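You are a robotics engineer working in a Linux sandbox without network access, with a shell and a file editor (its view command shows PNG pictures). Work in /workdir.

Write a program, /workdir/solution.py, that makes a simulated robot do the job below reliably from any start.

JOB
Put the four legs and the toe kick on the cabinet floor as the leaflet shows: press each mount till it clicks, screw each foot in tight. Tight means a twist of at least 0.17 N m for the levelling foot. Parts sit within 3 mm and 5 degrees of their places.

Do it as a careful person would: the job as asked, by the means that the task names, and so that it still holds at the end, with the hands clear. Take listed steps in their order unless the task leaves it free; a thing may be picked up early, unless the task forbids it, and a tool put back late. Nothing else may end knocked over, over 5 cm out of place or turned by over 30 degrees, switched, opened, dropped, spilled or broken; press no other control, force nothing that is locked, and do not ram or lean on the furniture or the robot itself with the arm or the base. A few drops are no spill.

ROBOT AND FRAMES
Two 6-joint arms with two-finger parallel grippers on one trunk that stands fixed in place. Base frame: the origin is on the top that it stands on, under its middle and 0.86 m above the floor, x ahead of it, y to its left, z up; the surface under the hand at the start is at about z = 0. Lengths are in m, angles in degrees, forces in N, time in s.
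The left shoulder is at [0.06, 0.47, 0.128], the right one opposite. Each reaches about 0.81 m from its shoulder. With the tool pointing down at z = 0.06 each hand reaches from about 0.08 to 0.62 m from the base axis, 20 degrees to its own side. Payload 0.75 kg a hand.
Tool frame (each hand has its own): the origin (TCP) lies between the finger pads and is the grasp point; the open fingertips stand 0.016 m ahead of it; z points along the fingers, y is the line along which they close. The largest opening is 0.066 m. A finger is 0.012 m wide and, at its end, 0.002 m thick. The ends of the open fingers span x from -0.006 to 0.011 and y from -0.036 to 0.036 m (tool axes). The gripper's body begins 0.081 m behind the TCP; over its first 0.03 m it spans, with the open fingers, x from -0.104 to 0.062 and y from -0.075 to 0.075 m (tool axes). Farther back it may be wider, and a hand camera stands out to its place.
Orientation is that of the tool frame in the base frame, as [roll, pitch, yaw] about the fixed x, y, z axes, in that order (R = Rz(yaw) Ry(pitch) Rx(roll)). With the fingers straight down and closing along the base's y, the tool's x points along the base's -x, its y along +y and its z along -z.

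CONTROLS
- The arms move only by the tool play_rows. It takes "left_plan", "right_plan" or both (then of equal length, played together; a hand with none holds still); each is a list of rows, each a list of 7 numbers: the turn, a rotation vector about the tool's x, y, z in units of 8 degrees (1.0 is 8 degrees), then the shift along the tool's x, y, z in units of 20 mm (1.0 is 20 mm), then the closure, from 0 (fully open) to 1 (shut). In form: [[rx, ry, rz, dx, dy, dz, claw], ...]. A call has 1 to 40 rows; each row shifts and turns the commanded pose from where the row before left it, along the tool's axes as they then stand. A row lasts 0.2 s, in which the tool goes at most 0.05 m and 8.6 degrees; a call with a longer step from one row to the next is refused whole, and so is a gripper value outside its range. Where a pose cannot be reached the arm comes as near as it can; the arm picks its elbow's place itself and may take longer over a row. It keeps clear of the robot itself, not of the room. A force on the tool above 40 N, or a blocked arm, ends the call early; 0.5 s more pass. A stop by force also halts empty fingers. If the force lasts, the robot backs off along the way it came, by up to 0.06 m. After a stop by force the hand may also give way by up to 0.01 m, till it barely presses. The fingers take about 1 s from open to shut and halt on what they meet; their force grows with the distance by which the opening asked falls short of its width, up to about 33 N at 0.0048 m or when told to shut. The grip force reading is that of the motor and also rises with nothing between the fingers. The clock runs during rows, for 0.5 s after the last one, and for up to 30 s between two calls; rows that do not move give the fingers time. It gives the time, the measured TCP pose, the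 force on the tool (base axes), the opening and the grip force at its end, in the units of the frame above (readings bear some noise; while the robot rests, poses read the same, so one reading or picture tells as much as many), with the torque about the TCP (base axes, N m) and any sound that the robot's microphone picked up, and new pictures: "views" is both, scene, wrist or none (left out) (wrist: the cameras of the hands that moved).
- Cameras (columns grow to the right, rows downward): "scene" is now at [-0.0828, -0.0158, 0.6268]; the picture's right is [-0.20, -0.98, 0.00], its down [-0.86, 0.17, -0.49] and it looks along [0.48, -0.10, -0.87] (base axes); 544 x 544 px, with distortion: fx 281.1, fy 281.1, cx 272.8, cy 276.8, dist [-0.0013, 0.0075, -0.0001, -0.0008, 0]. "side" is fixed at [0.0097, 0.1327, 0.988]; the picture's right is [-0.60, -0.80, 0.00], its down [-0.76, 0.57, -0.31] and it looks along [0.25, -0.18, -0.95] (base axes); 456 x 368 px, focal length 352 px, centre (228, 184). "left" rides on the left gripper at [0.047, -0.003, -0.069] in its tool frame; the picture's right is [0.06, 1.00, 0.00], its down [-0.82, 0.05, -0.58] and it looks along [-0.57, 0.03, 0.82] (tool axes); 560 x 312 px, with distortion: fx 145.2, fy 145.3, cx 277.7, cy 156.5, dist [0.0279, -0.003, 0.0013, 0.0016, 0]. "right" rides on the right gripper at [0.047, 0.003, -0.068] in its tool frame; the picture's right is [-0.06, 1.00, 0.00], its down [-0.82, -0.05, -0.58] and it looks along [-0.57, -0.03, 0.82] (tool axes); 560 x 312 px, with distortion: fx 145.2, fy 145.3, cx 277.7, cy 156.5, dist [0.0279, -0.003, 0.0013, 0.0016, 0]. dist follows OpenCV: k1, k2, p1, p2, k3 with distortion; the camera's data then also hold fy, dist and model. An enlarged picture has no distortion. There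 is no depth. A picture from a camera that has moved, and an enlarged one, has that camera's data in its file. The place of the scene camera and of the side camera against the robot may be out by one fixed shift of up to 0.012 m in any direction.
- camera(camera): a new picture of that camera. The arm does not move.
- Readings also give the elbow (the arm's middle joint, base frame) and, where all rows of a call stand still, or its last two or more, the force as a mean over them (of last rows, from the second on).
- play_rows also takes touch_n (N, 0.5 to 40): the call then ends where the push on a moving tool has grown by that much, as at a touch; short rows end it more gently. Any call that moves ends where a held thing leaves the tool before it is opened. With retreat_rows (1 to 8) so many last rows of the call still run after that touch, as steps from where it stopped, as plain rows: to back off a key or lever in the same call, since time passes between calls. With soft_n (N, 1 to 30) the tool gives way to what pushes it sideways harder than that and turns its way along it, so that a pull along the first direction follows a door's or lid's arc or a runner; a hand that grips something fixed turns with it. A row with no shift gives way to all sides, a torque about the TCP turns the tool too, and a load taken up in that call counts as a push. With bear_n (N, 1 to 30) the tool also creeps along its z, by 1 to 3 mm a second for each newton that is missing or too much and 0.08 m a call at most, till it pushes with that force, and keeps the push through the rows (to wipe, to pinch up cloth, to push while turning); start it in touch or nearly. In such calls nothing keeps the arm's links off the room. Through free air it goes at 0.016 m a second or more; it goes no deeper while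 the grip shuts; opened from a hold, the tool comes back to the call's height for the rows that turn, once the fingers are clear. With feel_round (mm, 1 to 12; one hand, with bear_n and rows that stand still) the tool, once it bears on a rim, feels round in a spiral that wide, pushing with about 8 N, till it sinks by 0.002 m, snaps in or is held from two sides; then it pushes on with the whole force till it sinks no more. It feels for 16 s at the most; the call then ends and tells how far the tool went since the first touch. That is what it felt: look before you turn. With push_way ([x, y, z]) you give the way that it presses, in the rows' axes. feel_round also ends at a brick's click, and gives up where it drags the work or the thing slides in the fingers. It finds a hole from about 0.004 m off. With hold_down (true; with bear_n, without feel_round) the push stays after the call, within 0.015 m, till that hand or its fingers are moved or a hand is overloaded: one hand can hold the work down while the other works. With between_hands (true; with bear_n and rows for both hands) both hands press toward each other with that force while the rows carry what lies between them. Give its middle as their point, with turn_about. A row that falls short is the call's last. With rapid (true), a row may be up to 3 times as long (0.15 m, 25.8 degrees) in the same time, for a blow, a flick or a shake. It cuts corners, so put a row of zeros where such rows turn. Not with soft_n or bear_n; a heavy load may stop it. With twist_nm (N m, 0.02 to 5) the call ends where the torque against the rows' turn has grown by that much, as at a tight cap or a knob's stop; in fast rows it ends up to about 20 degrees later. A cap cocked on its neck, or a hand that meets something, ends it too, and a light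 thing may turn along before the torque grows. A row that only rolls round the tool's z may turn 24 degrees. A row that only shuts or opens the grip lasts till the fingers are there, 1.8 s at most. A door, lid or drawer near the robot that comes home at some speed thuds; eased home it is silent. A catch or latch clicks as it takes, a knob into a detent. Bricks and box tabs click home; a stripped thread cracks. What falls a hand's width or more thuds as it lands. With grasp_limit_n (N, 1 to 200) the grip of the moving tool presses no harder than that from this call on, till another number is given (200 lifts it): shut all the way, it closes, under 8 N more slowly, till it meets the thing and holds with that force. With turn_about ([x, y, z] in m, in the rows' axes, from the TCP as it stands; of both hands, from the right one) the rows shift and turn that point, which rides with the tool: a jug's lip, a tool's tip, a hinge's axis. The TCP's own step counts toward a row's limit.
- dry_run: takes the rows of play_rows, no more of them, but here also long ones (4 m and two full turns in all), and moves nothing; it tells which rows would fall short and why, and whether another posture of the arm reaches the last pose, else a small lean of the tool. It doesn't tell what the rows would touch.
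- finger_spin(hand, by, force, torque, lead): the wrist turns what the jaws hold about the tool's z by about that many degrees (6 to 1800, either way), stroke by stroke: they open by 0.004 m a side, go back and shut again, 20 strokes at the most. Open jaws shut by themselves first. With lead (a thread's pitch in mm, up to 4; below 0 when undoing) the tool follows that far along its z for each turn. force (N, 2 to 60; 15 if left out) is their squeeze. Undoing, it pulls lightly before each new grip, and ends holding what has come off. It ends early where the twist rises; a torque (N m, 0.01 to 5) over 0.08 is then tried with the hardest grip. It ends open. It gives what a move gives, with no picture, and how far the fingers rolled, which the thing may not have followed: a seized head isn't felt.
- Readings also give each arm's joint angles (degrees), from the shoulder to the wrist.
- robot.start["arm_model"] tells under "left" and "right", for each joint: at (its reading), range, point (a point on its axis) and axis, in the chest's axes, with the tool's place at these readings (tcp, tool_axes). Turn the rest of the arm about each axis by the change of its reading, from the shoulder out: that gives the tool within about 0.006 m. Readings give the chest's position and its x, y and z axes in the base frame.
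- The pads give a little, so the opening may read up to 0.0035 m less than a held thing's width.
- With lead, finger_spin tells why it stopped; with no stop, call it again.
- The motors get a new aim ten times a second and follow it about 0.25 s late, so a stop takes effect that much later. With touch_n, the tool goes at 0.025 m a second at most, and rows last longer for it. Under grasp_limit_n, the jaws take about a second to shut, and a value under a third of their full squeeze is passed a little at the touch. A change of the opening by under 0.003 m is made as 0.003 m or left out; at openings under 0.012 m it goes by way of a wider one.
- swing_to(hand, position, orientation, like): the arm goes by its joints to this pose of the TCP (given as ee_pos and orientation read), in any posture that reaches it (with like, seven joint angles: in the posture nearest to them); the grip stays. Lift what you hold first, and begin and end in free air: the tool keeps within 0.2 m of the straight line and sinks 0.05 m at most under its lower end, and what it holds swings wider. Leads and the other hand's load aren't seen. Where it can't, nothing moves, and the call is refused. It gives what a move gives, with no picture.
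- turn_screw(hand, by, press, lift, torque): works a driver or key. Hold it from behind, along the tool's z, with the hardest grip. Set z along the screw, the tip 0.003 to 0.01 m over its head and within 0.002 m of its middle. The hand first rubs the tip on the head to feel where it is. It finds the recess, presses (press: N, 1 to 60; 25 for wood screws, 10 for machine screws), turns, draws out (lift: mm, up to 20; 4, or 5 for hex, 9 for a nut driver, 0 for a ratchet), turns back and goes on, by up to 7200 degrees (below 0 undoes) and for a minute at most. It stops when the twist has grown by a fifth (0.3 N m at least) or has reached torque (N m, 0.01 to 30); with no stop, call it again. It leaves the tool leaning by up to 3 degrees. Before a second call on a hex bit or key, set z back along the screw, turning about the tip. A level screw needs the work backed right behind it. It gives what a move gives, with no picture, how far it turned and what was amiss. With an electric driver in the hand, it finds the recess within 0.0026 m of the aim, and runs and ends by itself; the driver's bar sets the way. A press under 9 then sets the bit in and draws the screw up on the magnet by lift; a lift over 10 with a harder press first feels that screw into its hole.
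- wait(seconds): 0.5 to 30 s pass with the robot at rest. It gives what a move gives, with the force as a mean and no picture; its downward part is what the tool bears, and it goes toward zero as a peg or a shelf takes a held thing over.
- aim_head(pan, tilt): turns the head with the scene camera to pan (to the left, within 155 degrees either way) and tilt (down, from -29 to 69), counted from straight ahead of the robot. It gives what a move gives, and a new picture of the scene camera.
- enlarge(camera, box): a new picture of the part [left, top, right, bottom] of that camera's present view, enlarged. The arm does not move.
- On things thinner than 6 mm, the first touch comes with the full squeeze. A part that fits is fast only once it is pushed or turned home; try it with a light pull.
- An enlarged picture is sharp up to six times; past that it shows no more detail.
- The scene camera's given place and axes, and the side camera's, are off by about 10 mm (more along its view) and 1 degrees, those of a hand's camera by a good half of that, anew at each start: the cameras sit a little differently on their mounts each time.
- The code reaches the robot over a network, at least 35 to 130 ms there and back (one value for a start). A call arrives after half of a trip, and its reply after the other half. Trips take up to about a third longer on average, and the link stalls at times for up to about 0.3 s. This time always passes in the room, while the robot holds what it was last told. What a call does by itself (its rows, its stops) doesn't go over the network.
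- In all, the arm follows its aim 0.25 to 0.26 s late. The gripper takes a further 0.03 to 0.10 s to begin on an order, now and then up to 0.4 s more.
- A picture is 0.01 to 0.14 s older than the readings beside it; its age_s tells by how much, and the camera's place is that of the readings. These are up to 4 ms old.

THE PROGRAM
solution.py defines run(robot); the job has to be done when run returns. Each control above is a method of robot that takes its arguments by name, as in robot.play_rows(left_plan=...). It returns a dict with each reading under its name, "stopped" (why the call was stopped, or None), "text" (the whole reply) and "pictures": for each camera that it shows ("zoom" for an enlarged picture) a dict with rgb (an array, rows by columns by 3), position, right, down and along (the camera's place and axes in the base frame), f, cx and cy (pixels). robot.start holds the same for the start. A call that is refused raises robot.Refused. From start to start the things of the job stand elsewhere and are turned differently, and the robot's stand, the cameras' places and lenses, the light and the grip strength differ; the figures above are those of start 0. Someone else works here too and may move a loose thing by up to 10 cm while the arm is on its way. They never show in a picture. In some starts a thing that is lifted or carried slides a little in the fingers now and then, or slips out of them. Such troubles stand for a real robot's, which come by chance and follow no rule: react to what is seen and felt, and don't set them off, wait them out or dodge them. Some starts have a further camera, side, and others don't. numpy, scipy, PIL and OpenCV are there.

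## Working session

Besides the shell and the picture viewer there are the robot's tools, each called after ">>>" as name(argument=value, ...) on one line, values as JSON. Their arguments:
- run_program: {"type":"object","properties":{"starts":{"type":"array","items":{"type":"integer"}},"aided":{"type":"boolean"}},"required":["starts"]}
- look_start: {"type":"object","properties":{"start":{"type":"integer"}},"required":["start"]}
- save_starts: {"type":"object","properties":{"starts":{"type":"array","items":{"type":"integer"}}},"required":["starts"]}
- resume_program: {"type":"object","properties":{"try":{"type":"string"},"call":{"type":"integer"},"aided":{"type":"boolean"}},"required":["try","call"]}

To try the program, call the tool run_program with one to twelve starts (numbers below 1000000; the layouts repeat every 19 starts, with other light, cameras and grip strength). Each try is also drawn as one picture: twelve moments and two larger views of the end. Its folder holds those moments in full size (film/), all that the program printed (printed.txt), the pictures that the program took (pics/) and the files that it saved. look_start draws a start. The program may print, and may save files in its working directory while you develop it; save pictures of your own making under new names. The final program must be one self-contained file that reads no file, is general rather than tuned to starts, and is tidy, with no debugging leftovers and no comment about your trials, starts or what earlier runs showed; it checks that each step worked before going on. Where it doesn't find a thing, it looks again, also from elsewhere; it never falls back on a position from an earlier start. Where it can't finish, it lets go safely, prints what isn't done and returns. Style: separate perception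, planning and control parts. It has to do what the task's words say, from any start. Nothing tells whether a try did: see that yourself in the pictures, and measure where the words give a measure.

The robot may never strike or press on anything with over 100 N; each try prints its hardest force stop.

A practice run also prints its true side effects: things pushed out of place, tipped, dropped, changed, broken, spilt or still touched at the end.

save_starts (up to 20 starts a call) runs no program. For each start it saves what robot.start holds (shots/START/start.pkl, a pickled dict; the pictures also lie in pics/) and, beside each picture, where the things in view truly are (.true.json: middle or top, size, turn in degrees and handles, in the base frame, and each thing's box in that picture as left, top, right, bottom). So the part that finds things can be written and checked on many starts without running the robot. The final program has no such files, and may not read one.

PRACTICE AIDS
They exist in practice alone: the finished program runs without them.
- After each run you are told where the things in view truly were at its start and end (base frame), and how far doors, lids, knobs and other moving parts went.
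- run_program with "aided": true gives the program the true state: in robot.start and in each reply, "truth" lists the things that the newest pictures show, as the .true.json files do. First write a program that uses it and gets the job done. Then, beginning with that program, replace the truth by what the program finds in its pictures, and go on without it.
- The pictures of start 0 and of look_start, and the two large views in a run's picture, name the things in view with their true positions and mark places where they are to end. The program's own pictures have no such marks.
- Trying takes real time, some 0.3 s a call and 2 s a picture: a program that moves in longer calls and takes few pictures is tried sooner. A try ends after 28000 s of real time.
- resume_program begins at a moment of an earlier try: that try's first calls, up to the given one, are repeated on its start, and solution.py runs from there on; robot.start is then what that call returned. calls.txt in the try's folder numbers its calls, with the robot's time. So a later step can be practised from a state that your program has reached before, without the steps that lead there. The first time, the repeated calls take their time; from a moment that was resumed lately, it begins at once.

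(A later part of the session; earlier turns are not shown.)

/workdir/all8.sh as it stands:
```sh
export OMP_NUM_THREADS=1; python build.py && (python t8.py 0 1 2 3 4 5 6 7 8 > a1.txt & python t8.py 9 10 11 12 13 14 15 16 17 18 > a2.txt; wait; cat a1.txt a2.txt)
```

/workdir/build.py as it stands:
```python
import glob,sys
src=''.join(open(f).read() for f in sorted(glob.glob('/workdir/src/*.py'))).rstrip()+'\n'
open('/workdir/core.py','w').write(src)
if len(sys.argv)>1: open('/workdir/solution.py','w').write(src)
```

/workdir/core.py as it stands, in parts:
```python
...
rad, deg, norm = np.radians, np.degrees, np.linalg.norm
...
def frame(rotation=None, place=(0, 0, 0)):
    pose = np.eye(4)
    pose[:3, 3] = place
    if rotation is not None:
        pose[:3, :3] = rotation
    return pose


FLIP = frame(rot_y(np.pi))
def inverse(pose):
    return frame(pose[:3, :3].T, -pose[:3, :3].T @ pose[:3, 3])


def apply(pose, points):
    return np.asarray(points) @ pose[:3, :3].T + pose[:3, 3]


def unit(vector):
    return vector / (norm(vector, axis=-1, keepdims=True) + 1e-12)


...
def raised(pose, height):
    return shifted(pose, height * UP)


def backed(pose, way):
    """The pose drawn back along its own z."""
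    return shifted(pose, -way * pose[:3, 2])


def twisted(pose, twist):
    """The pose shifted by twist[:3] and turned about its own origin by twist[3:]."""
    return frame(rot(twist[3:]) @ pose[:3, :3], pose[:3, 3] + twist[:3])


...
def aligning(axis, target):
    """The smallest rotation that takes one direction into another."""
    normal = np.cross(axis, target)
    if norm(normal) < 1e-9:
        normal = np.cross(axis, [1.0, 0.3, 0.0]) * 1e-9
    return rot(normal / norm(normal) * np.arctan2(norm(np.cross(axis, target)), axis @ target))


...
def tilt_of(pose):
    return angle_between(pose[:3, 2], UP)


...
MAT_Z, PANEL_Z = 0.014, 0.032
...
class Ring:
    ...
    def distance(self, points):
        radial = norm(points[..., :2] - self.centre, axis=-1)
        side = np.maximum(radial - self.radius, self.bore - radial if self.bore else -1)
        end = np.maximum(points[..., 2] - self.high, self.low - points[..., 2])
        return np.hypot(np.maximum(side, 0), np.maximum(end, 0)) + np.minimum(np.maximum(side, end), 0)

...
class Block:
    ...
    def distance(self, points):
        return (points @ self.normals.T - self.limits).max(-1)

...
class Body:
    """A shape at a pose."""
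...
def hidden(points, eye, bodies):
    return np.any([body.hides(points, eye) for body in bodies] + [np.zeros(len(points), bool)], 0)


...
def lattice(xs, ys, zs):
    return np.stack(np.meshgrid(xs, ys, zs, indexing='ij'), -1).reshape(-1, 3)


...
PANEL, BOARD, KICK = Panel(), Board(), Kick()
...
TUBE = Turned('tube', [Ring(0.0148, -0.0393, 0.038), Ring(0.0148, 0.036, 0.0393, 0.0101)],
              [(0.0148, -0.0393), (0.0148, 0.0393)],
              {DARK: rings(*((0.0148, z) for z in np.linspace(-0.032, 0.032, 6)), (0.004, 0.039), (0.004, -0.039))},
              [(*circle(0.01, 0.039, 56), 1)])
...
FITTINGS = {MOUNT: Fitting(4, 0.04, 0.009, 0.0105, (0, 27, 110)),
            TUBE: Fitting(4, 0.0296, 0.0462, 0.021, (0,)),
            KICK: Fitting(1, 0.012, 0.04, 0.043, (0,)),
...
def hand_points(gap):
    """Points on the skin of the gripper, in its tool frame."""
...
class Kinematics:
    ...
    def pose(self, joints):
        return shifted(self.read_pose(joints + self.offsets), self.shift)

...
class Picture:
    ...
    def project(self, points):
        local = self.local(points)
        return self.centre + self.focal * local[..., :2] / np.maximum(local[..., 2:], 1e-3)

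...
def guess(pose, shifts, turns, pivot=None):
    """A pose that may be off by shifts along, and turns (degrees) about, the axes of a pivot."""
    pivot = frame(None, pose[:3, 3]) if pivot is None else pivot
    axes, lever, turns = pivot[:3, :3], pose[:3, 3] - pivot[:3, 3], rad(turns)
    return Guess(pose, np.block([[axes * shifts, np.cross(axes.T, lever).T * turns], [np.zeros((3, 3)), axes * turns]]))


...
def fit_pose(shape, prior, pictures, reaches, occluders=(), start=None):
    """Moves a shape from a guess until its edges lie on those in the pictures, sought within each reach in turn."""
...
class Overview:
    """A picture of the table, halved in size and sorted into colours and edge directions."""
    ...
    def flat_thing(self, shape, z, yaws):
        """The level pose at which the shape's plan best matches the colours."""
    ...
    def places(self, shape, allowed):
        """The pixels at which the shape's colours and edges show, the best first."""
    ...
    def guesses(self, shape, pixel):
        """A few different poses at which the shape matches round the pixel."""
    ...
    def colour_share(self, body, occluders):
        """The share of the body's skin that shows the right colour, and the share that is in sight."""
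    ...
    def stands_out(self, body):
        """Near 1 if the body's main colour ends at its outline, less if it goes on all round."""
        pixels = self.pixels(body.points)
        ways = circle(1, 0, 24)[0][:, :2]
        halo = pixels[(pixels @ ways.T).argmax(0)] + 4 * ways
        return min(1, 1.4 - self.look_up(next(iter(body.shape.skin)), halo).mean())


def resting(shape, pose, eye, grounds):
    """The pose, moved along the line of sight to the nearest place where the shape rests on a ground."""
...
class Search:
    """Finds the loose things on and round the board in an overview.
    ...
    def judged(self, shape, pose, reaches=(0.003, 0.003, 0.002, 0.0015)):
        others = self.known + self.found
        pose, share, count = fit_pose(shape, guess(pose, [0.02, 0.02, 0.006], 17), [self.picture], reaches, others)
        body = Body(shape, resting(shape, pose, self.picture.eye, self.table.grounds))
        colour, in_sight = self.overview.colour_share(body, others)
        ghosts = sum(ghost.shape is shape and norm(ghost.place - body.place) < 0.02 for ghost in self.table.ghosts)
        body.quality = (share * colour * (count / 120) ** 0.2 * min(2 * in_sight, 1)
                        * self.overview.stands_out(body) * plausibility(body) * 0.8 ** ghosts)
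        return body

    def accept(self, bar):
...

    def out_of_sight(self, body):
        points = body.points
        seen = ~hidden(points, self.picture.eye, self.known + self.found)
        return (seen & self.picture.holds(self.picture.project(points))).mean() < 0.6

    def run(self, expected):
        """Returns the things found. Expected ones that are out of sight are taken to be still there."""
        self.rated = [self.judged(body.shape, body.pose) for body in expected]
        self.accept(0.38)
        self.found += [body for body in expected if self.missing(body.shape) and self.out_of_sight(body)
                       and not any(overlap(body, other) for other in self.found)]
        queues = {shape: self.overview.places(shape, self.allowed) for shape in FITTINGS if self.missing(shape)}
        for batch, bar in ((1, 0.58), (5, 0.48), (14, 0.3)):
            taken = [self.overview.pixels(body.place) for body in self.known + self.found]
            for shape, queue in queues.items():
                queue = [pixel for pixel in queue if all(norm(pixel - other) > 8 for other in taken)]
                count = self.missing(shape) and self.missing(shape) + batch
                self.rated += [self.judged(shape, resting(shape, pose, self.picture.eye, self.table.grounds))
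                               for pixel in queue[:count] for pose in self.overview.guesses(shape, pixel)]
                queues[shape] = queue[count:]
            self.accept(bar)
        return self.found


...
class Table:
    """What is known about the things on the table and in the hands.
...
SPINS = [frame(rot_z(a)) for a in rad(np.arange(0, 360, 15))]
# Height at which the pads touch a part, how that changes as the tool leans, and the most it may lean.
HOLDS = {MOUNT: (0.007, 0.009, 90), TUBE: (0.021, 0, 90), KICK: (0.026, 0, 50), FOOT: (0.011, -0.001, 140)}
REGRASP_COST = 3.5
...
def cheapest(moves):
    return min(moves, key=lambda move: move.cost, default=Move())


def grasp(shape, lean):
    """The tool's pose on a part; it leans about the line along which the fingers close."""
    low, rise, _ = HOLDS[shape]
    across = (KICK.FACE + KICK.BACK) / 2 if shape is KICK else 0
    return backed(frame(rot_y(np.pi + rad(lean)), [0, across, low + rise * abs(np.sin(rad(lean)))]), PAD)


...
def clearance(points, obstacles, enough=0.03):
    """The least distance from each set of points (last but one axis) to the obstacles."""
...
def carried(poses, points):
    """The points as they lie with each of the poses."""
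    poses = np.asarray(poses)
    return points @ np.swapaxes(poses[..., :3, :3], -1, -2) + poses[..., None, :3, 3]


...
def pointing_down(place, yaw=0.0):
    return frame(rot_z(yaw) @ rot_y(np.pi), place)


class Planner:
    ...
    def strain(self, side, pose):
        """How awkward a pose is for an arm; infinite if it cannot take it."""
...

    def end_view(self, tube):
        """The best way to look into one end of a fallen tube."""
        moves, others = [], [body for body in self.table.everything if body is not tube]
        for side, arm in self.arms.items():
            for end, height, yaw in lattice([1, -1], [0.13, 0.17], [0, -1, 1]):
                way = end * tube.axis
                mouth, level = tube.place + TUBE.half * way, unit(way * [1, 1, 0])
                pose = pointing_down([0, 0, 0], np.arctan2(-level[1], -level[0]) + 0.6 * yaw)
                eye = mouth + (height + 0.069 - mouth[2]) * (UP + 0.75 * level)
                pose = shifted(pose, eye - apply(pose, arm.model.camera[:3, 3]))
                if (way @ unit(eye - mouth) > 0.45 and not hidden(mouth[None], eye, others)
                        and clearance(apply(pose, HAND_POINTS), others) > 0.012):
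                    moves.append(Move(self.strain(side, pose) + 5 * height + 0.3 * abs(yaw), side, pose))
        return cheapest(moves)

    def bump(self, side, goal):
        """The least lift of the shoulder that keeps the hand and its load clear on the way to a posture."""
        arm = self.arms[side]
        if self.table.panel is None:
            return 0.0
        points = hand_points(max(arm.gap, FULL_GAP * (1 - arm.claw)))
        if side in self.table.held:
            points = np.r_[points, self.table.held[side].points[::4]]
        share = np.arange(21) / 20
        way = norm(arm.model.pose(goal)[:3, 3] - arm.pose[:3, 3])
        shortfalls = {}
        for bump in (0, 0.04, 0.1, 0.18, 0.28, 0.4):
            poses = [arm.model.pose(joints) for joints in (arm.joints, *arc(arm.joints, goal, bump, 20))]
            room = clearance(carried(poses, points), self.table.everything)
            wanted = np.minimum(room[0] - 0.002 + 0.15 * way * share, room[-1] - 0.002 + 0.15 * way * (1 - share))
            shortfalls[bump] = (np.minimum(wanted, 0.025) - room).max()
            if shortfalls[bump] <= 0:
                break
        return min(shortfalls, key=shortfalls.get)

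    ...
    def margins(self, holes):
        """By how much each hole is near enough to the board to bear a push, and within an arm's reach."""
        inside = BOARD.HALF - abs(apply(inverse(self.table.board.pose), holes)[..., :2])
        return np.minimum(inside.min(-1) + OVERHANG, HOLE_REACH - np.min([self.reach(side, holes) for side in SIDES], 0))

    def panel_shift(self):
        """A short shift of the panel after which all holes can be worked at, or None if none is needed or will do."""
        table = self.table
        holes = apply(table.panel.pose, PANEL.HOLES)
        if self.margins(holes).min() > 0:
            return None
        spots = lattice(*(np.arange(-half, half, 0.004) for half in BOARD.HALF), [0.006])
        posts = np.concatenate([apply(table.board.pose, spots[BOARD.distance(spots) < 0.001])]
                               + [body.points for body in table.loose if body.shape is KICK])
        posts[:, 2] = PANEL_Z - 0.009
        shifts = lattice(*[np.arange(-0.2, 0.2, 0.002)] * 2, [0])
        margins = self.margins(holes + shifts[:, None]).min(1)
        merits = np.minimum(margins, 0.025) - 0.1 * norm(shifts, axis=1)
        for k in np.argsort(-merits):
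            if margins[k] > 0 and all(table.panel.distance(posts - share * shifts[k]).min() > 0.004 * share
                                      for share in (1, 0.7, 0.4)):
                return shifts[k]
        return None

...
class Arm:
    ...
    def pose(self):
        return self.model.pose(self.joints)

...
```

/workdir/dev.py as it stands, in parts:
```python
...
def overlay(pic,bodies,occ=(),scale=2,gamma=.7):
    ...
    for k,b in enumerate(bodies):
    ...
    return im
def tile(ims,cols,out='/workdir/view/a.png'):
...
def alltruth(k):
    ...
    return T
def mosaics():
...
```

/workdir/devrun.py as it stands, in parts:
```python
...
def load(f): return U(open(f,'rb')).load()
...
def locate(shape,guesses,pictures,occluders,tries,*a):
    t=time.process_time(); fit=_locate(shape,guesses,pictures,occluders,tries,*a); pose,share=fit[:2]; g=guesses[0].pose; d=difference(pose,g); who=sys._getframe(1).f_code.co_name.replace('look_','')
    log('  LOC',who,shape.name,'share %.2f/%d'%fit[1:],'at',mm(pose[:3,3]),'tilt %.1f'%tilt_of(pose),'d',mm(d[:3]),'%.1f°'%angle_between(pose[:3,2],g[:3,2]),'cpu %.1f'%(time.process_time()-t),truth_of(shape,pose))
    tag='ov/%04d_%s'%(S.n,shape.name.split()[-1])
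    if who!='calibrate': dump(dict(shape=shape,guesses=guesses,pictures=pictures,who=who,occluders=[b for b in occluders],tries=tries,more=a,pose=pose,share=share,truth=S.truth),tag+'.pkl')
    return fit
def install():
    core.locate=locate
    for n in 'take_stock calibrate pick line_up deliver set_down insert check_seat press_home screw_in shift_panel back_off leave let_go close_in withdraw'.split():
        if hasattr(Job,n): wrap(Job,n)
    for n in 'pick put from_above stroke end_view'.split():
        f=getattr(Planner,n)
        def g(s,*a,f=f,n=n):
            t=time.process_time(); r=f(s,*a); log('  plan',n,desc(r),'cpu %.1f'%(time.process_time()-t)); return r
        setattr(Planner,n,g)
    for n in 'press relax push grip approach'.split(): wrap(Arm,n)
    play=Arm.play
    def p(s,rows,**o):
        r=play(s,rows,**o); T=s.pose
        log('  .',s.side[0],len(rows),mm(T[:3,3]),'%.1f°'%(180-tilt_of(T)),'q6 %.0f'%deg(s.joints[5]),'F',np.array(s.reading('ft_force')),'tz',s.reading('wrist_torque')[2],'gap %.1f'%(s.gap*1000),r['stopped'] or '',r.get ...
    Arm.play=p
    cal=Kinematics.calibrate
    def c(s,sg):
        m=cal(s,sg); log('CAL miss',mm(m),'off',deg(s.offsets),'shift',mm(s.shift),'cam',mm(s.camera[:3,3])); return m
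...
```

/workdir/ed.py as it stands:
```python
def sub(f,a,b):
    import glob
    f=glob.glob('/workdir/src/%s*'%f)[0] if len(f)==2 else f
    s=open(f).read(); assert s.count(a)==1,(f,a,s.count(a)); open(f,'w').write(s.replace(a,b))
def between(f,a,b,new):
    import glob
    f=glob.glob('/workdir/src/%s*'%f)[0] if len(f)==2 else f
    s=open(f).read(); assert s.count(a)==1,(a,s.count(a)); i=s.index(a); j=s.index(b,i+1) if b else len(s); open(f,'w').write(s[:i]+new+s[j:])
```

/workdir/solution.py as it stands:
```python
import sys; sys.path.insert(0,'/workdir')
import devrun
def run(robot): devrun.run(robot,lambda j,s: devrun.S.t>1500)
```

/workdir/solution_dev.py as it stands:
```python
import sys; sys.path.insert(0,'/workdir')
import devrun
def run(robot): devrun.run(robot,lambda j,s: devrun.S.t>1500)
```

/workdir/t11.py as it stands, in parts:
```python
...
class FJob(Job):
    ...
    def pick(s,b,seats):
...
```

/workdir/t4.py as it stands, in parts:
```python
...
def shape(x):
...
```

```bash
cd /workdir; export OMP_NUM_THREADS=1; python - <<'E'
from ed import *
sub('60','''        if self.margins(holes).min() > 0:
            return None
''','''        margin = self.margins(holes).min()
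        if margin > 0.005:
            return None
''')
sub('60','if margins[k] > 0 and all(table.panel.distance(posts - share * shifts[k]).min() > 0.004 * share\n                                      for share in (1, 0.7, 0.4)):',
 'if margins[k] > max(0, margin + 0.006) and all(\n                    table.panel.distance(posts - share * shifts[k]).min() > 0.004 * share for share in (1, 0.7, 0.4)):')
E
python build.py; cat > t15.py <<'E'
from t11 import *
j=FJob(9); P=j.planner; t=j.table
print([x for x in alltruth(9) if 'tube' in x['name'] and x['tilt']>10])
b=[b for b in t.loose if b.shape is TUBE and tilt_of(b.pose)>30][0]
obs=[o for o in t.everything if o is not b]
print(b.place,b.axis,[(o.shape.name,round(clearance(b.points,[o])*1000)) for o in obs if clearance(b.points,[o])<.03])
b.pose=b.pose@FLIP
for l in range(-180,181,10):
    R=[]
    for s in SPINS:
        p=b.pose@s@grasp(TUBE,l)
        if tilt_of(p)>118 and np.isfinite(P.strain('left',p)):
            W=carried([p,backed(p,.015),backed(p,.035),raised(p,.035)],hand_points(.0406))
            R.append((round(clearance(W,obs).min()*1000,1),min(obs,key=lambda o:clearance(W,[o]).min()).shape.name[:8],round(180-tilt_of(p)),round(P.strain('left',raised(p,.035)),1)))
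    if R: print(l,sorted(R)[::-1][:2])
print(P.pick([b],[]).cost,P.end_view(b).cost)
E
python t15.py | sed 's/np.float64//g'
```

```text
9 views [7, 7] shift [0.1  0.08 0.  ]
[{'name': 'leg tube', 'centre': [0.584, 0.24, 0.042], 'size': [0.03, 0.03, 0.08], 'yaw': -68.0, 'tilt': 41, 'foot_top_z': [-0.002, 0.085]}]
[0.59 0.24 0.04] [-0.63  0.01 -0.78] [('board', 2), ('table and mast', 0), ('leaflet and door beside the board', 1)]
-90 [((-1.1), 'toe kick', 51, (1.7)), ((-5.2), 'toe kick', 52, (1.1))]
-80 [((4.0), 'leaflet ', 44, (1.0)), ((-0.5), 'leaflet ', 50, (1.3))]
-70 [((4.3), 'toe kick', 31, (0.3)), ((4.0), 'toe kick', 32, (0.4))]
-60 [((8.9), 'leaflet ', 21, (0.2)), ((7.0), 'leaflet ', 22, (0.3))]
-50 [((8.9), 'leaflet ', 11, (0.3)), ((7.1), 'leaflet ', 13, (0.6))]
-40 [((-4.7), 'leaflet ', 3, inf), ((-9.6), 'leaflet ', 12, (0.8))]
40 [((5.2), 'leaflet ', 3, inf), ((-14.7), 'leaflet ', 31, inf)]
50 [((5.5), 'leaflet ', 11, (0.9)), ((3.7), 'leaflet ', 13, (1.0))]
60 [((6.2), 'leaflet ', 21, (0.8)), ((4.3), 'leaflet ', 22, (0.6))]
70 [((7.1), 'leaflet ', 31, (0.8)), ((5.2), 'leaflet ', 32, (0.7))]
80 [((0.5), 'toe kick', 42, (0.9)), ((0.5), 'toe kick', 41, (0.8))]
90 [((-2.8), 'toe kick', 55, (1.3)), ((-5.7), 'toe kick', 52, (1.3))]
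7.9505541989833945 inf
```

```bash
cd /workdir; export OMP_NUM_THREADS=1; python - <<'E'
from ed import *
between('60','    def end_view(self, tube):','    def bump(','''    def end_view(self, tube):
        """The best way to look into one end of a fallen tube."""
        moves, others = [], [body for body in self.table.everything if body is not tube]
        for side, arm in self.arms.items():
            for end, out, yaw in lattice([1, -1], [0.75, 0.3, -0.1], rad(np.arange(0, 360, 30))):
                way = end * tube.axis
                mouth, sight = tube.place + TUBE.half * way, unit(UP + out * unit(way * [1, 1, 0]))
                turn = pointing_down([0, 0, 0], yaw)[:3, :3]
                turn = aligning(turn @ unit(np.array([-0.55, 0, 1])), -sight) @ turn
                pose = frame(turn, mouth + 0.19 * sight - turn @ arm.model.camera[:3, 3])
                if (way @ sight > 0.45 and tilt_of(pose) > 135 and not hidden(mouth[None], mouth + 0.19 * sight, others)
                        and clearance(apply(pose, HAND_POINTS), others) > 0.012):
                    moves.append(Move(self.strain(side, pose) - 2 * way @ sight, side, pose))
        return cheapest(moves)

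''')
sub('60','TUBE: (0.021, 0, 90)','TUBE: (0.021, 0, 170)')
sub('20','0.021, (0,)),','0.021, (0, 90)),')
sub('50','''        others = self.known + self.found
        pose, share, count =''','''        others = self.known + self.found
        pose = pose @ FLIP if shape is TUBE and tilt_of(pose) > 100 else pose
        pose, share, count =''')
E
sh all8.sh; python t15.py | tail -1;
```

```text
0 t 9.7 13 minq 0.57 panel share 0.97
1 t 10.7 13 minq 0.60 panel share 0.97
2 t 11.4 13 minq 0.53 panel share 0.97
3 t 11.7 13 minq 0.45 panel share 0.97
     foot q 0.45 [0.519, -0.195, 0.021] 65 [-6.  3.  9.] dtilt -3
4 t 12.1 13 minq 0.42 panel share 0.97
     foot q 0.42 [0.465, 0.33, 0.017] 49 [-0.  1.  0.] dtilt -1
5 t 7.7 13 minq 0.61 panel share 0.96
6 t 10.0 13 minq 0.37 panel share 0.98
     foot q 0.37 [0.506, -0.282, 0.017] 50 [-15.   5.  13.] dtilt 2
7 t 9.6 13 minq 0.62 panel share 0.93
8 t 14.4 13 minq 0.42 panel share 0.97
     foot q 0.42 [0.488, -0.203, 0.031] 4 [ 2. -0.  1.] dtilt 7
9 t 12.4 13 minq 0.48 panel share 0.98
10 t 11.9 13 minq 0.46 panel share 0.96
     foot q 0.46 [0.569, 0.312, 0.023] 72 [-3. -4.  5.] dtilt -3
11 t 11.5 13 minq 0.50 panel share 0.97
12 t 11.5 13 minq 0.53 panel share 0.98
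     foot q 0.53 [0.512, -0.252, 0.022] 67 [-7.  1.  7.] dtilt -3
13 t 13.3 12 minq 0.35 panel share 0.97
     foot q 0.35 [0.419, -0.187, 0.032] 0 [-288.  -57.   -8.] dtilt 74
    MISSING levelling foot [0.419, 0.207, 0.032] 0
14 t 8.2 13 minq 0.54 panel share 0.97
15 t 12.5 13 minq 0.47 panel share 0.98
16 t 12.1 13 minq 0.46 panel share 0.98
     mount q 0.59 [0.22, 0.36, 0.024] 38 [-3. -5.  6.] dtilt -7
17 t 10.2 13 minq 0.53 panel share 0.96
18 t 8.0 13 minq 0.54 panel share 0.97
14.305025801754224 -1.0485564071432236
```

```bash
cd /workdir; export OMP_NUM_THREADS=1; cat > t16.py <<'E'
from dev import *
for k,p in mosaics():
    if k==13:
        Tp,B,L=pickle.load(open('lay/13.pkl','rb'))
        O=Overview(p); G=O.flat_thing(PANEL,PANEL_Z,rad(np.arange(0,360,3))); F=fit_pose(PANEL,guess(G,.03,2.3),[p],(.02,.012,.006,.003,.0015,.001)).pose; p.pose=Tp@inverse(F)@p.pose
        tb=Table(); tb.panel=Body(PANEL,Tp); tb.board=Body(BOARD,B); S=Search(O,tb)
        c=np.array([.119,-.254,.015]); u,v=p.project(c).astype(int); ims=[]
        pl=O.places(TUBE,S.allowed); px=min(pl,key=lambda q:norm(q*2-[u,v])); print([i for i,q in enumerate(pl) if q is px],px*2,u,v)
        for g in O.guesses(TUBE,px):
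            b=S.judged(TUBE,resting(TUBE,g,p.eye,tb.grounds)); f=fit_pose(TUBE,guess(b.pose,.001,1),[p],(.0015,))
            print(g[:3,2],'->',b.place,b.axis,'q %.2f'%b.quality,f[1:],O.colour_share(b,[]),O.stands_out(b))
            ims.append(overlay(p,[b],scale=2)[2*v-160:2*v+160,2*u-160:2*u+160])
        tile(ims,5)
E
python t16.py
```

```text
[4] [1468  748] 1471 747
[-0.78 -0.38 -0.5 ] -> [ 0.11 -0.24  0.03] [0.77 0.34 0.54] q 0.31 (np.float64(0.5505440499729921), np.float64(78.81585564619556)) (np.float32(0.8166963), np.float64(1.0)) 1
[-0.25 -0.43 -0.87] -> [ 0.1  -0.24  0.04] [0.28 0.44 0.85] q 0.18 (np.float64(0.3691178400783016), np.float64(51.22263969993306)) (np.float32(0.8255905), np.float64(1.0)) 1
[0.93 0.26 0.26] -> [ 0.12 -0.25  0.03] [0.89 0.26 0.38] q 0.31 (np.float64(0.5426888564567686), np.float64(66.91632008699591)) (np.float32(0.83404315), np.float64(1.0)) 1
[-1.  0.  0.] -> [ 0.12 -0.25  0.02] [-1.   -0.03 -0.07] q 0.26 (np.float64(0.5079427133304315), np.float64(63.54424058725603)) (np.float32(0.8263955), np.float64(1.0)) 1
```

View /workdir/view/a.png

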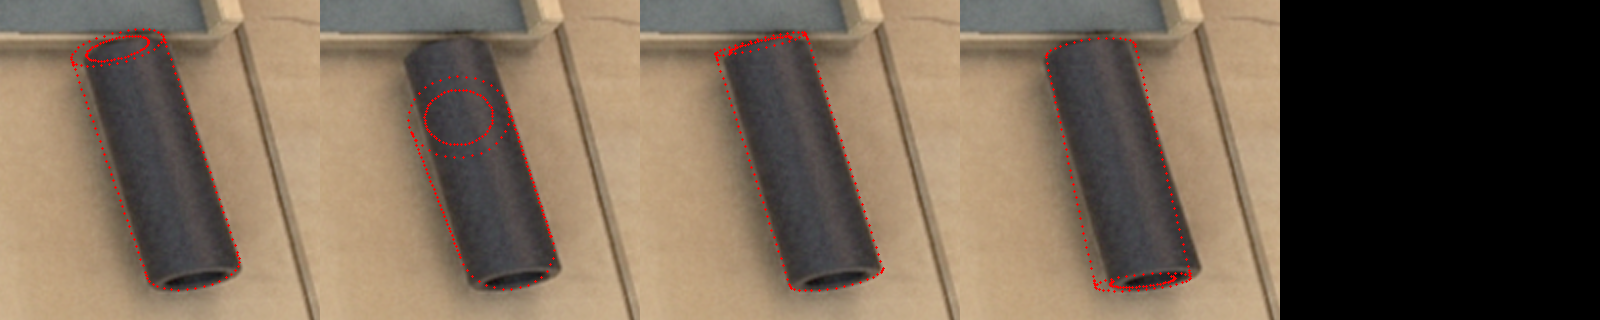

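```bash
cd /workdir; export OMP_NUM_THREADS=1; python - <<'E'
from ed import *
sub('50','''    def out_of_sight(self, body):''','''    def polish(self):
        """Fits the most promising of the doubtful finds again, from a few poses near by."""
        scatter = np.random.default_rng(len(self.rated)).normal(size=(4, 6)) * np.repeat([0.002, 0.1], 3)
        self.rated += [self.judged(body.shape, twisted(body.pose, draw), (0.005, 0.003, 0.002, 0.0015))
                       for body in sorted(self.rated, key=lambda body: -body.quality)[:10] for draw in scatter]

    def out_of_sight(self, body):''')
sub('50','''                queues[shape] = queue[count:]
            self.accept(bar)''','''                queues[shape] = queue[count:]
            self.accept(0.58)
            self.polish()
            self.accept(bar)''')
E
sh all8.sh
```

```text
0 t 9.5 13 minq 0.63 panel share 0.97
1 t 8.5 13 minq 0.60 panel share 0.97
2 t 9.9 13 minq 0.60 panel share 0.97
3 t 10.9 13 minq 0.48 panel share 0.97
4 t 10.5 13 minq 0.55 panel share 0.97
5 t 9.2 13 minq 0.61 panel share 0.96
6 t 12.9 13 minq 0.40 panel share 0.98
     foot q 0.40 [0.506, -0.282, 0.017] 50 [-4.  0.  2.] dtilt 3
7 t 7.9 13 minq 0.62 panel share 0.93
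8 t 9.9 13 minq 0.49 panel share 0.97
9 t 11.7 13 minq 0.50 panel share 0.98
10 t 15.8 13 minq 0.48 panel share 0.96
     foot q 0.48 [0.569, 0.312, 0.023] 72 [-3. -3.  5.] dtilt -3
11 t 9.8 13 minq 0.59 panel share 0.97
12 t 11.9 13 minq 0.55 panel share 0.98
     foot q 0.55 [0.512, -0.252, 0.022] 67 [-7.  1.  7.] dtilt -3
13 t 13.6 13 minq 0.40 panel share 0.97
     foot q 0.40 [0.419, 0.207, 0.032] 0 [ 2.  0. -2.] dtilt 1
14 t 11.0 13 minq 0.56 panel share 0.97
15 t 12.4 13 minq 0.51 panel share 0.98
16 t 10.2 13 minq 0.49 panel share 0.98
     mount q 0.59 [0.22, 0.36, 0.024] 38 [-3. -5.  6.] dtilt -7
17 t 10.4 13 minq 0.56 panel share 0.96
18 t 8.0 13 minq 0.58 panel share 0.97
```

```bash
cd /workdir; export OMP_NUM_THREADS=1; (python t11.py 9 0 1 2 3 5 6 7 8 > a1.txt & python t11.py 10 11 12 13 14 15 16 17 18 4 > a2.txt; wait; cat a1.txt a2.txt) | sed 's/([0-9.]*s)//g; s/ Sl330//g; s/ Sr330//g' | cut -c1-420
```

```text
9 views [7, 7] shift [0.1  0.08 0.  ]
   m:l0.9/0° >3/0° m:r1.0/0° >1/0° t:l4.1/0° DOWN0° t:l4.7/9° DOWN0° f:l6.1/15° DOWN0° SHIFT m:r1.6/17° >0/10° m:l1.9/27° >2/0° t:l0.5/0° >2/0° t:l0.3/0° >3/0° t:r1.1/9° >0/10° t:l6.1/7° >1/50° toe k:l6.7/29° DOWN0° toe k:l3.3/10° >0/10° f:l0.5/0° >3/0° f:r1.4/10° >0/10° f:l2.5/18° >1/30° f:r4.8/39° >2/40°
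   cpu 55 move 516 [] 
0 views [7, 7] shift None
   m:r1.1/0° >2/0° m:r1.3/27° >0/0° m:l1.9/10° >3/10° m:l2.3/33° >1/20° t:r0.4/0° >0/0° t:r0.3/0° >2/0° t:l0.7/0° >3/0° t:l0.4/0° >1/0° toe k:r1.4/10° >0/10° f:r0.7/1° >2/0° f:r0.9/0° >3/0° f:l1.1/0° >1/0° f:l6.2/1° DOWN0° f:r0.7/0° >0/0°
   cpu 45 move 377 [] 
1 views [7, 7] shift [0.04 0.01 0.  ]
   m:l1.0/1° >3/0° m:r1.2/0° >1/0° SHIFT m:r1.2/8° >0/0° m:l1.4/0° >2/0° t:r0.5/0° >0/0° t:r0.3/0° >1/0° t:l0.5/0° >2/0° t:l0.3/0° >3/0° toe k:r2.3/20° >0/20° f:l0.8/0° >2/0° f:r0.9/1° >0/0° f:r1.4/4° >1/0° f:l1.6/0° >3/0°
   cpu 22 move 394 [] 
2 views [7, 7] shift None
   m:r0.9/0° >2/0° m:r1.5/27° >0/0° m:l1.7/7° >3/10° m:l2.1/21° >1/20° t:r0.5/0° >0/0° t:r0.3/0° >2/0° t:l0.6/0° >3/0° t:l0.3/3° >1/0° toe k:r3.6/30° >0/30° f:l0.7/0° >3/0° f:r0.8/0° >2/0° f:r0.8/0° >0/0° f:l1.2/1° >1/0°
   cpu 24 move 366 [] 
3 views [7, 7] shift None
   m:l0.9/0° >3/0° m:l0.6/2° >1/0° m:r1.2/7° >2/0° m:r0.9/0° >0/0° t:l0.4/0° >3/0° t:l0.3/0° >1/0° t:r0.6/0° >2/0° t:r0.2/0° >0/0° toe k:l1.9/10° >0/10° f:l0.7/0° >3/0° f:l0.7/1° >1/0° f:r0.9/1° >2/0° f:r8.1/8° DOWN50° f:r2.3/20° >0/30°
   cpu 27 move 365 [] 
5 views [7, 7] shift None
   m:l0.9/2° >0/0° m:l0.7/0° >2/0° m:r1.2/0° >1/0° m:r1.2/9° >3/10° t:r0.5/0° >3/0° t:r0.2/0° >1/0° t:l0.6/0° >0/0° t:l0.2/0° >2/0° toe k:l2.7/19° >0/20° f:l0.6/1° >2/0° f:l0.7/0° >0/0° f:r0.7/1° >3/0° f:r0.8/0° >1/0°
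   cpu 17 move 350 [] 
6 views [7, 7] shift None
   m:l1.1/4° >3/0° m:r1.2/27° >2/0° m:l1.5/2° >1/0° m:r2.1/26° >0/0° t:r0.5/0° >2/0° t:r0.2/0° >0/0° t:l0.5/0° >1/0° t:l0.3/0° >3/0° toe k:r2.7/20° >0/20° f:l0.8/3° >1/0° f:r0.8/1° >2/0° f:l2.9/22° >3/30° f:r2.8/33° >0/20°
   cpu 26 move 381 [] 
7 views [7, 7] shift None
   m:r1.1/8° >2/0° m:r0.9/0° >0/0° m:l1.2/0° >3/0° m:l1.2/27° >1/0° t:l0.5/0° >3/0° t:l0.2/0° >1/0° t:r0.6/0° >2/0° t:r0.2/0° >0/0° toe k:l5.2/39° >0/40° f:r0.9/4° >2/0° f:r0.7/1° >0/0° f:l0.9/0° >3/0° f:l1.5/6° >1/10°
   cpu 18 move 347 [] 
8 views [7, 7] shift None
   m:r1.0/0° >2/0° m:r0.9/0° >0/0° m:l1.2/0° >3/0° m:l0.9/0° >1/0° t:l0.4/0° >3/0° t:l0.2/0° >1/0° t:r0.6/0° >2/0° t:r0.2/0° >0/0° toe k:l1.8/9° >0/10° f:r0.7/4° >2/0° f:l0.7/0° >3/0° f:r2.2/8° >0/0° f:l2.3/0° >1/0°
   cpu 22 move 363 [] 
10 views [7, 7] shift None
   m:r1.3/0° >1/0° m:l1.4/9° >0/10° m:l1.6/21° >2/10° m:r9.4/59° >3/50° t:r0.6/0° >1/0° t:r0.2/0° >3/0° t:l0.6/0° >2/0° t:l1.3/19° >0/20° toe k:l6.8/29° DOWN0° toe k:l3.1/10° >0/10° f:l0.7/0° >2/0° f:r0.9/2° >3/0° f:r1.0/5° >1/0° f:l8.3/9° DOWN50° f:l2.0/40° >0/10°
   cpu 41 move 416 [] 
11 views [7, 7] shift None
   m:l1.1/3° >3/0° m:l1.0/0° >1/0° m:r1.2/0° >2/0° m:r2.2/22° >0/20° t:l0.4/0° >3/0° t:l0.2/0° >1/0° t:r0.6/0° >2/0° t:r0.2/0° >0/0° toe k:l1.9/9° >0/10° f:l0.7/0° >1/0° f:l0.6/0° >3/0° f:r0.9/0° >2/0° f:r0.5/1° >0/0°
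   cpu 19 move 339 [] 
12 views [7, 7] shift None
   m:r0.9/0° >2/0° m:r0.9/0° >0/0° m:l1.0/0° >3/0° m:l1.3/18° >1/10° t:l0.5/0° >3/0° t:l0.3/0° >1/0° t:r0.6/0° >2/0° t:r0.3/0° >0/0° toe k:l2.7/19° >0/20° f:l0.7/1° >1/0° f:l0.7/0° >3/0° f:r0.9/1° >2/0° f:r5.7/24° >0/50°
   cpu 19 move 354 [] 
13 views [7, 7] shift None
   m:r1.1/0° >2/0° m:r1.0/17° >0/10° m:l1.3/2° >3/0° m:l2.9/8° >1/40° t:l0.5/0° >3/0° t:l0.2/0° >1/0° t:r0.6/0° >2/0° t:r6.3/41° >0/50° toe k:l5.7/10° DOWN0° toe k:l3.1/10° >0/10° f:l0.8/1° >1/0° f:l0.6/0° >3/0° f:r0.8/1° >0/0° f:r1.2/5° >2/0°
   cpu 30 move 390 [] 
14 views [7, 7] shift None
   m:r0.9/0° >2/0° m:r0.8/0° >0/0° m:l1.2/0° >3/0° m:l2.0/25° >1/20° t:l0.5/0° >3/0° t:l0.2/0° >1/0° t:r0.5/0° >2/0° t:r0.2/0° >0/0° toe k:l3.1/29° >0/30° f:l0.7/1° >1/0° f:l0.6/0° >3/0° f:r0.9/1° >2/0° f:r1.9/5° >0/0°
   cpu 19 move 334 [] 
15 views [7, 7] shift None
   m:r0.9/2° >2/0° m:l1.2/7° >3/0° m:l1.8/7° >1/20° m:r1.9/0° >0/0° t:r0.5/0° >2/0° t:r0.3/0° >0/0° t:l0.6/0° >3/0° t:l0.2/0° >1/0° toe k:r2.2/20° >0/20° f:r0.8/1° >2/0° f:r0.6/2° >0/0° f:l0.9/1° >3/0° f:l8.5/12° DOWN50° f:l2.5/31° >1/20°
   cpu 33 move 379 [] 
16 views [7, 7] shift None
   m:l1.0/0° >3/0° m:r1.3/0° >2/0° m:r1.4/1° >0/0° m:l1.8/12° >1/20° t:l0.5/0° >3/0° t:l0.3/0° >1/0° t:r0.6/0° >2/0° t:r0.2/0° >0/0° toe k:l3.3/29° >0/30° f:l0.8/1° >3/0° f:r0.8/1° >0/0° f:r0.7/5° >2/0° f:l2.9/0° >1/0°
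   cpu 22 move 368 [] 
17 views [7, 7] shift [-0.02  0.04  0.  ]
   m:r0.9/3° >2/0° m:l1.3/0° >3/0° t:l4.0/0° DOWN0° f:l5.4/2° DOWN0° SHIFT m:l1.7/3° >1/0° m:r2.7/24° >0/20° t:r0.5/0° >2/0° t:r0.2/0° >0/0° t:l0.6/0° >3/0° t:l0.7/14° >1/10° toe k:r2.5/20° >0/20° f:r0.6/1° >0/0° f:l1.1/0° >3/0° f:l1.2/1° >1/0° f:r2.6/5° >2/0°
   cpu 33 move 426 [] 
18 views [7, 7] shift [-0.01 -0.02  0.  ]
   m:l1.1/3° >3/0° m:l0.9/0° >1/0° m:l10.3/49° DOWN27° SHIFT m:r1.7/0° >2/0° m:l2.2/7° >0/20° t:l0.5/0° >3/0° t:l0.2/0° >1/0° t:r0.7/0° >2/0° t:r0.2/0° >0/0° toe k:l2.6/19° >0/20° f:l0.7/0° >1/0° f:r1.0/0° >2/0° f:r1.6/10° >0/10° f:l2.1/2° >3/0°
   cpu 36 move 404 [] 
4 views [7, 7] shift None
   m:r1.0/0° >2/0° m:r1.0/0° >0/0° m:l1.4/5° >3/10° m:l1.5/9° >1/10° t:l0.5/0° >3/0° t:l0.2/0° >1/0° t:r0.5/0° >2/0° t:r0.2/0° >0/0° toe k:l2.8/19° >0/20° f:l0.7/0° >1/0° f:r0.7/0° >0/0° f:r0.7/0° >2/0° f:l8.6/30° >3/20°
   cpu 22 move 361 [] 
```

```bash
cd /workdir; df -h . | tail -1; du -sh runs; free -m | head -2; sed -i "s/if who!='calibrate': dump/if who not in('calibrate','lacks','panel_in'): dump/; s/'press relax push grip approach'/'press relax push grip approach wriggle'/" devrun.py; sed -i 's/>1500/>2300/' solution_dev.py; cp solution_dev.py solution.py; python build.py
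```

```text
/dev/vda        252G  4.5G   77G   6% /
2.9G	runs
               total        used        free      shared  buff/cache   available
Mem:            3984         365        3468          13         385        3618
```

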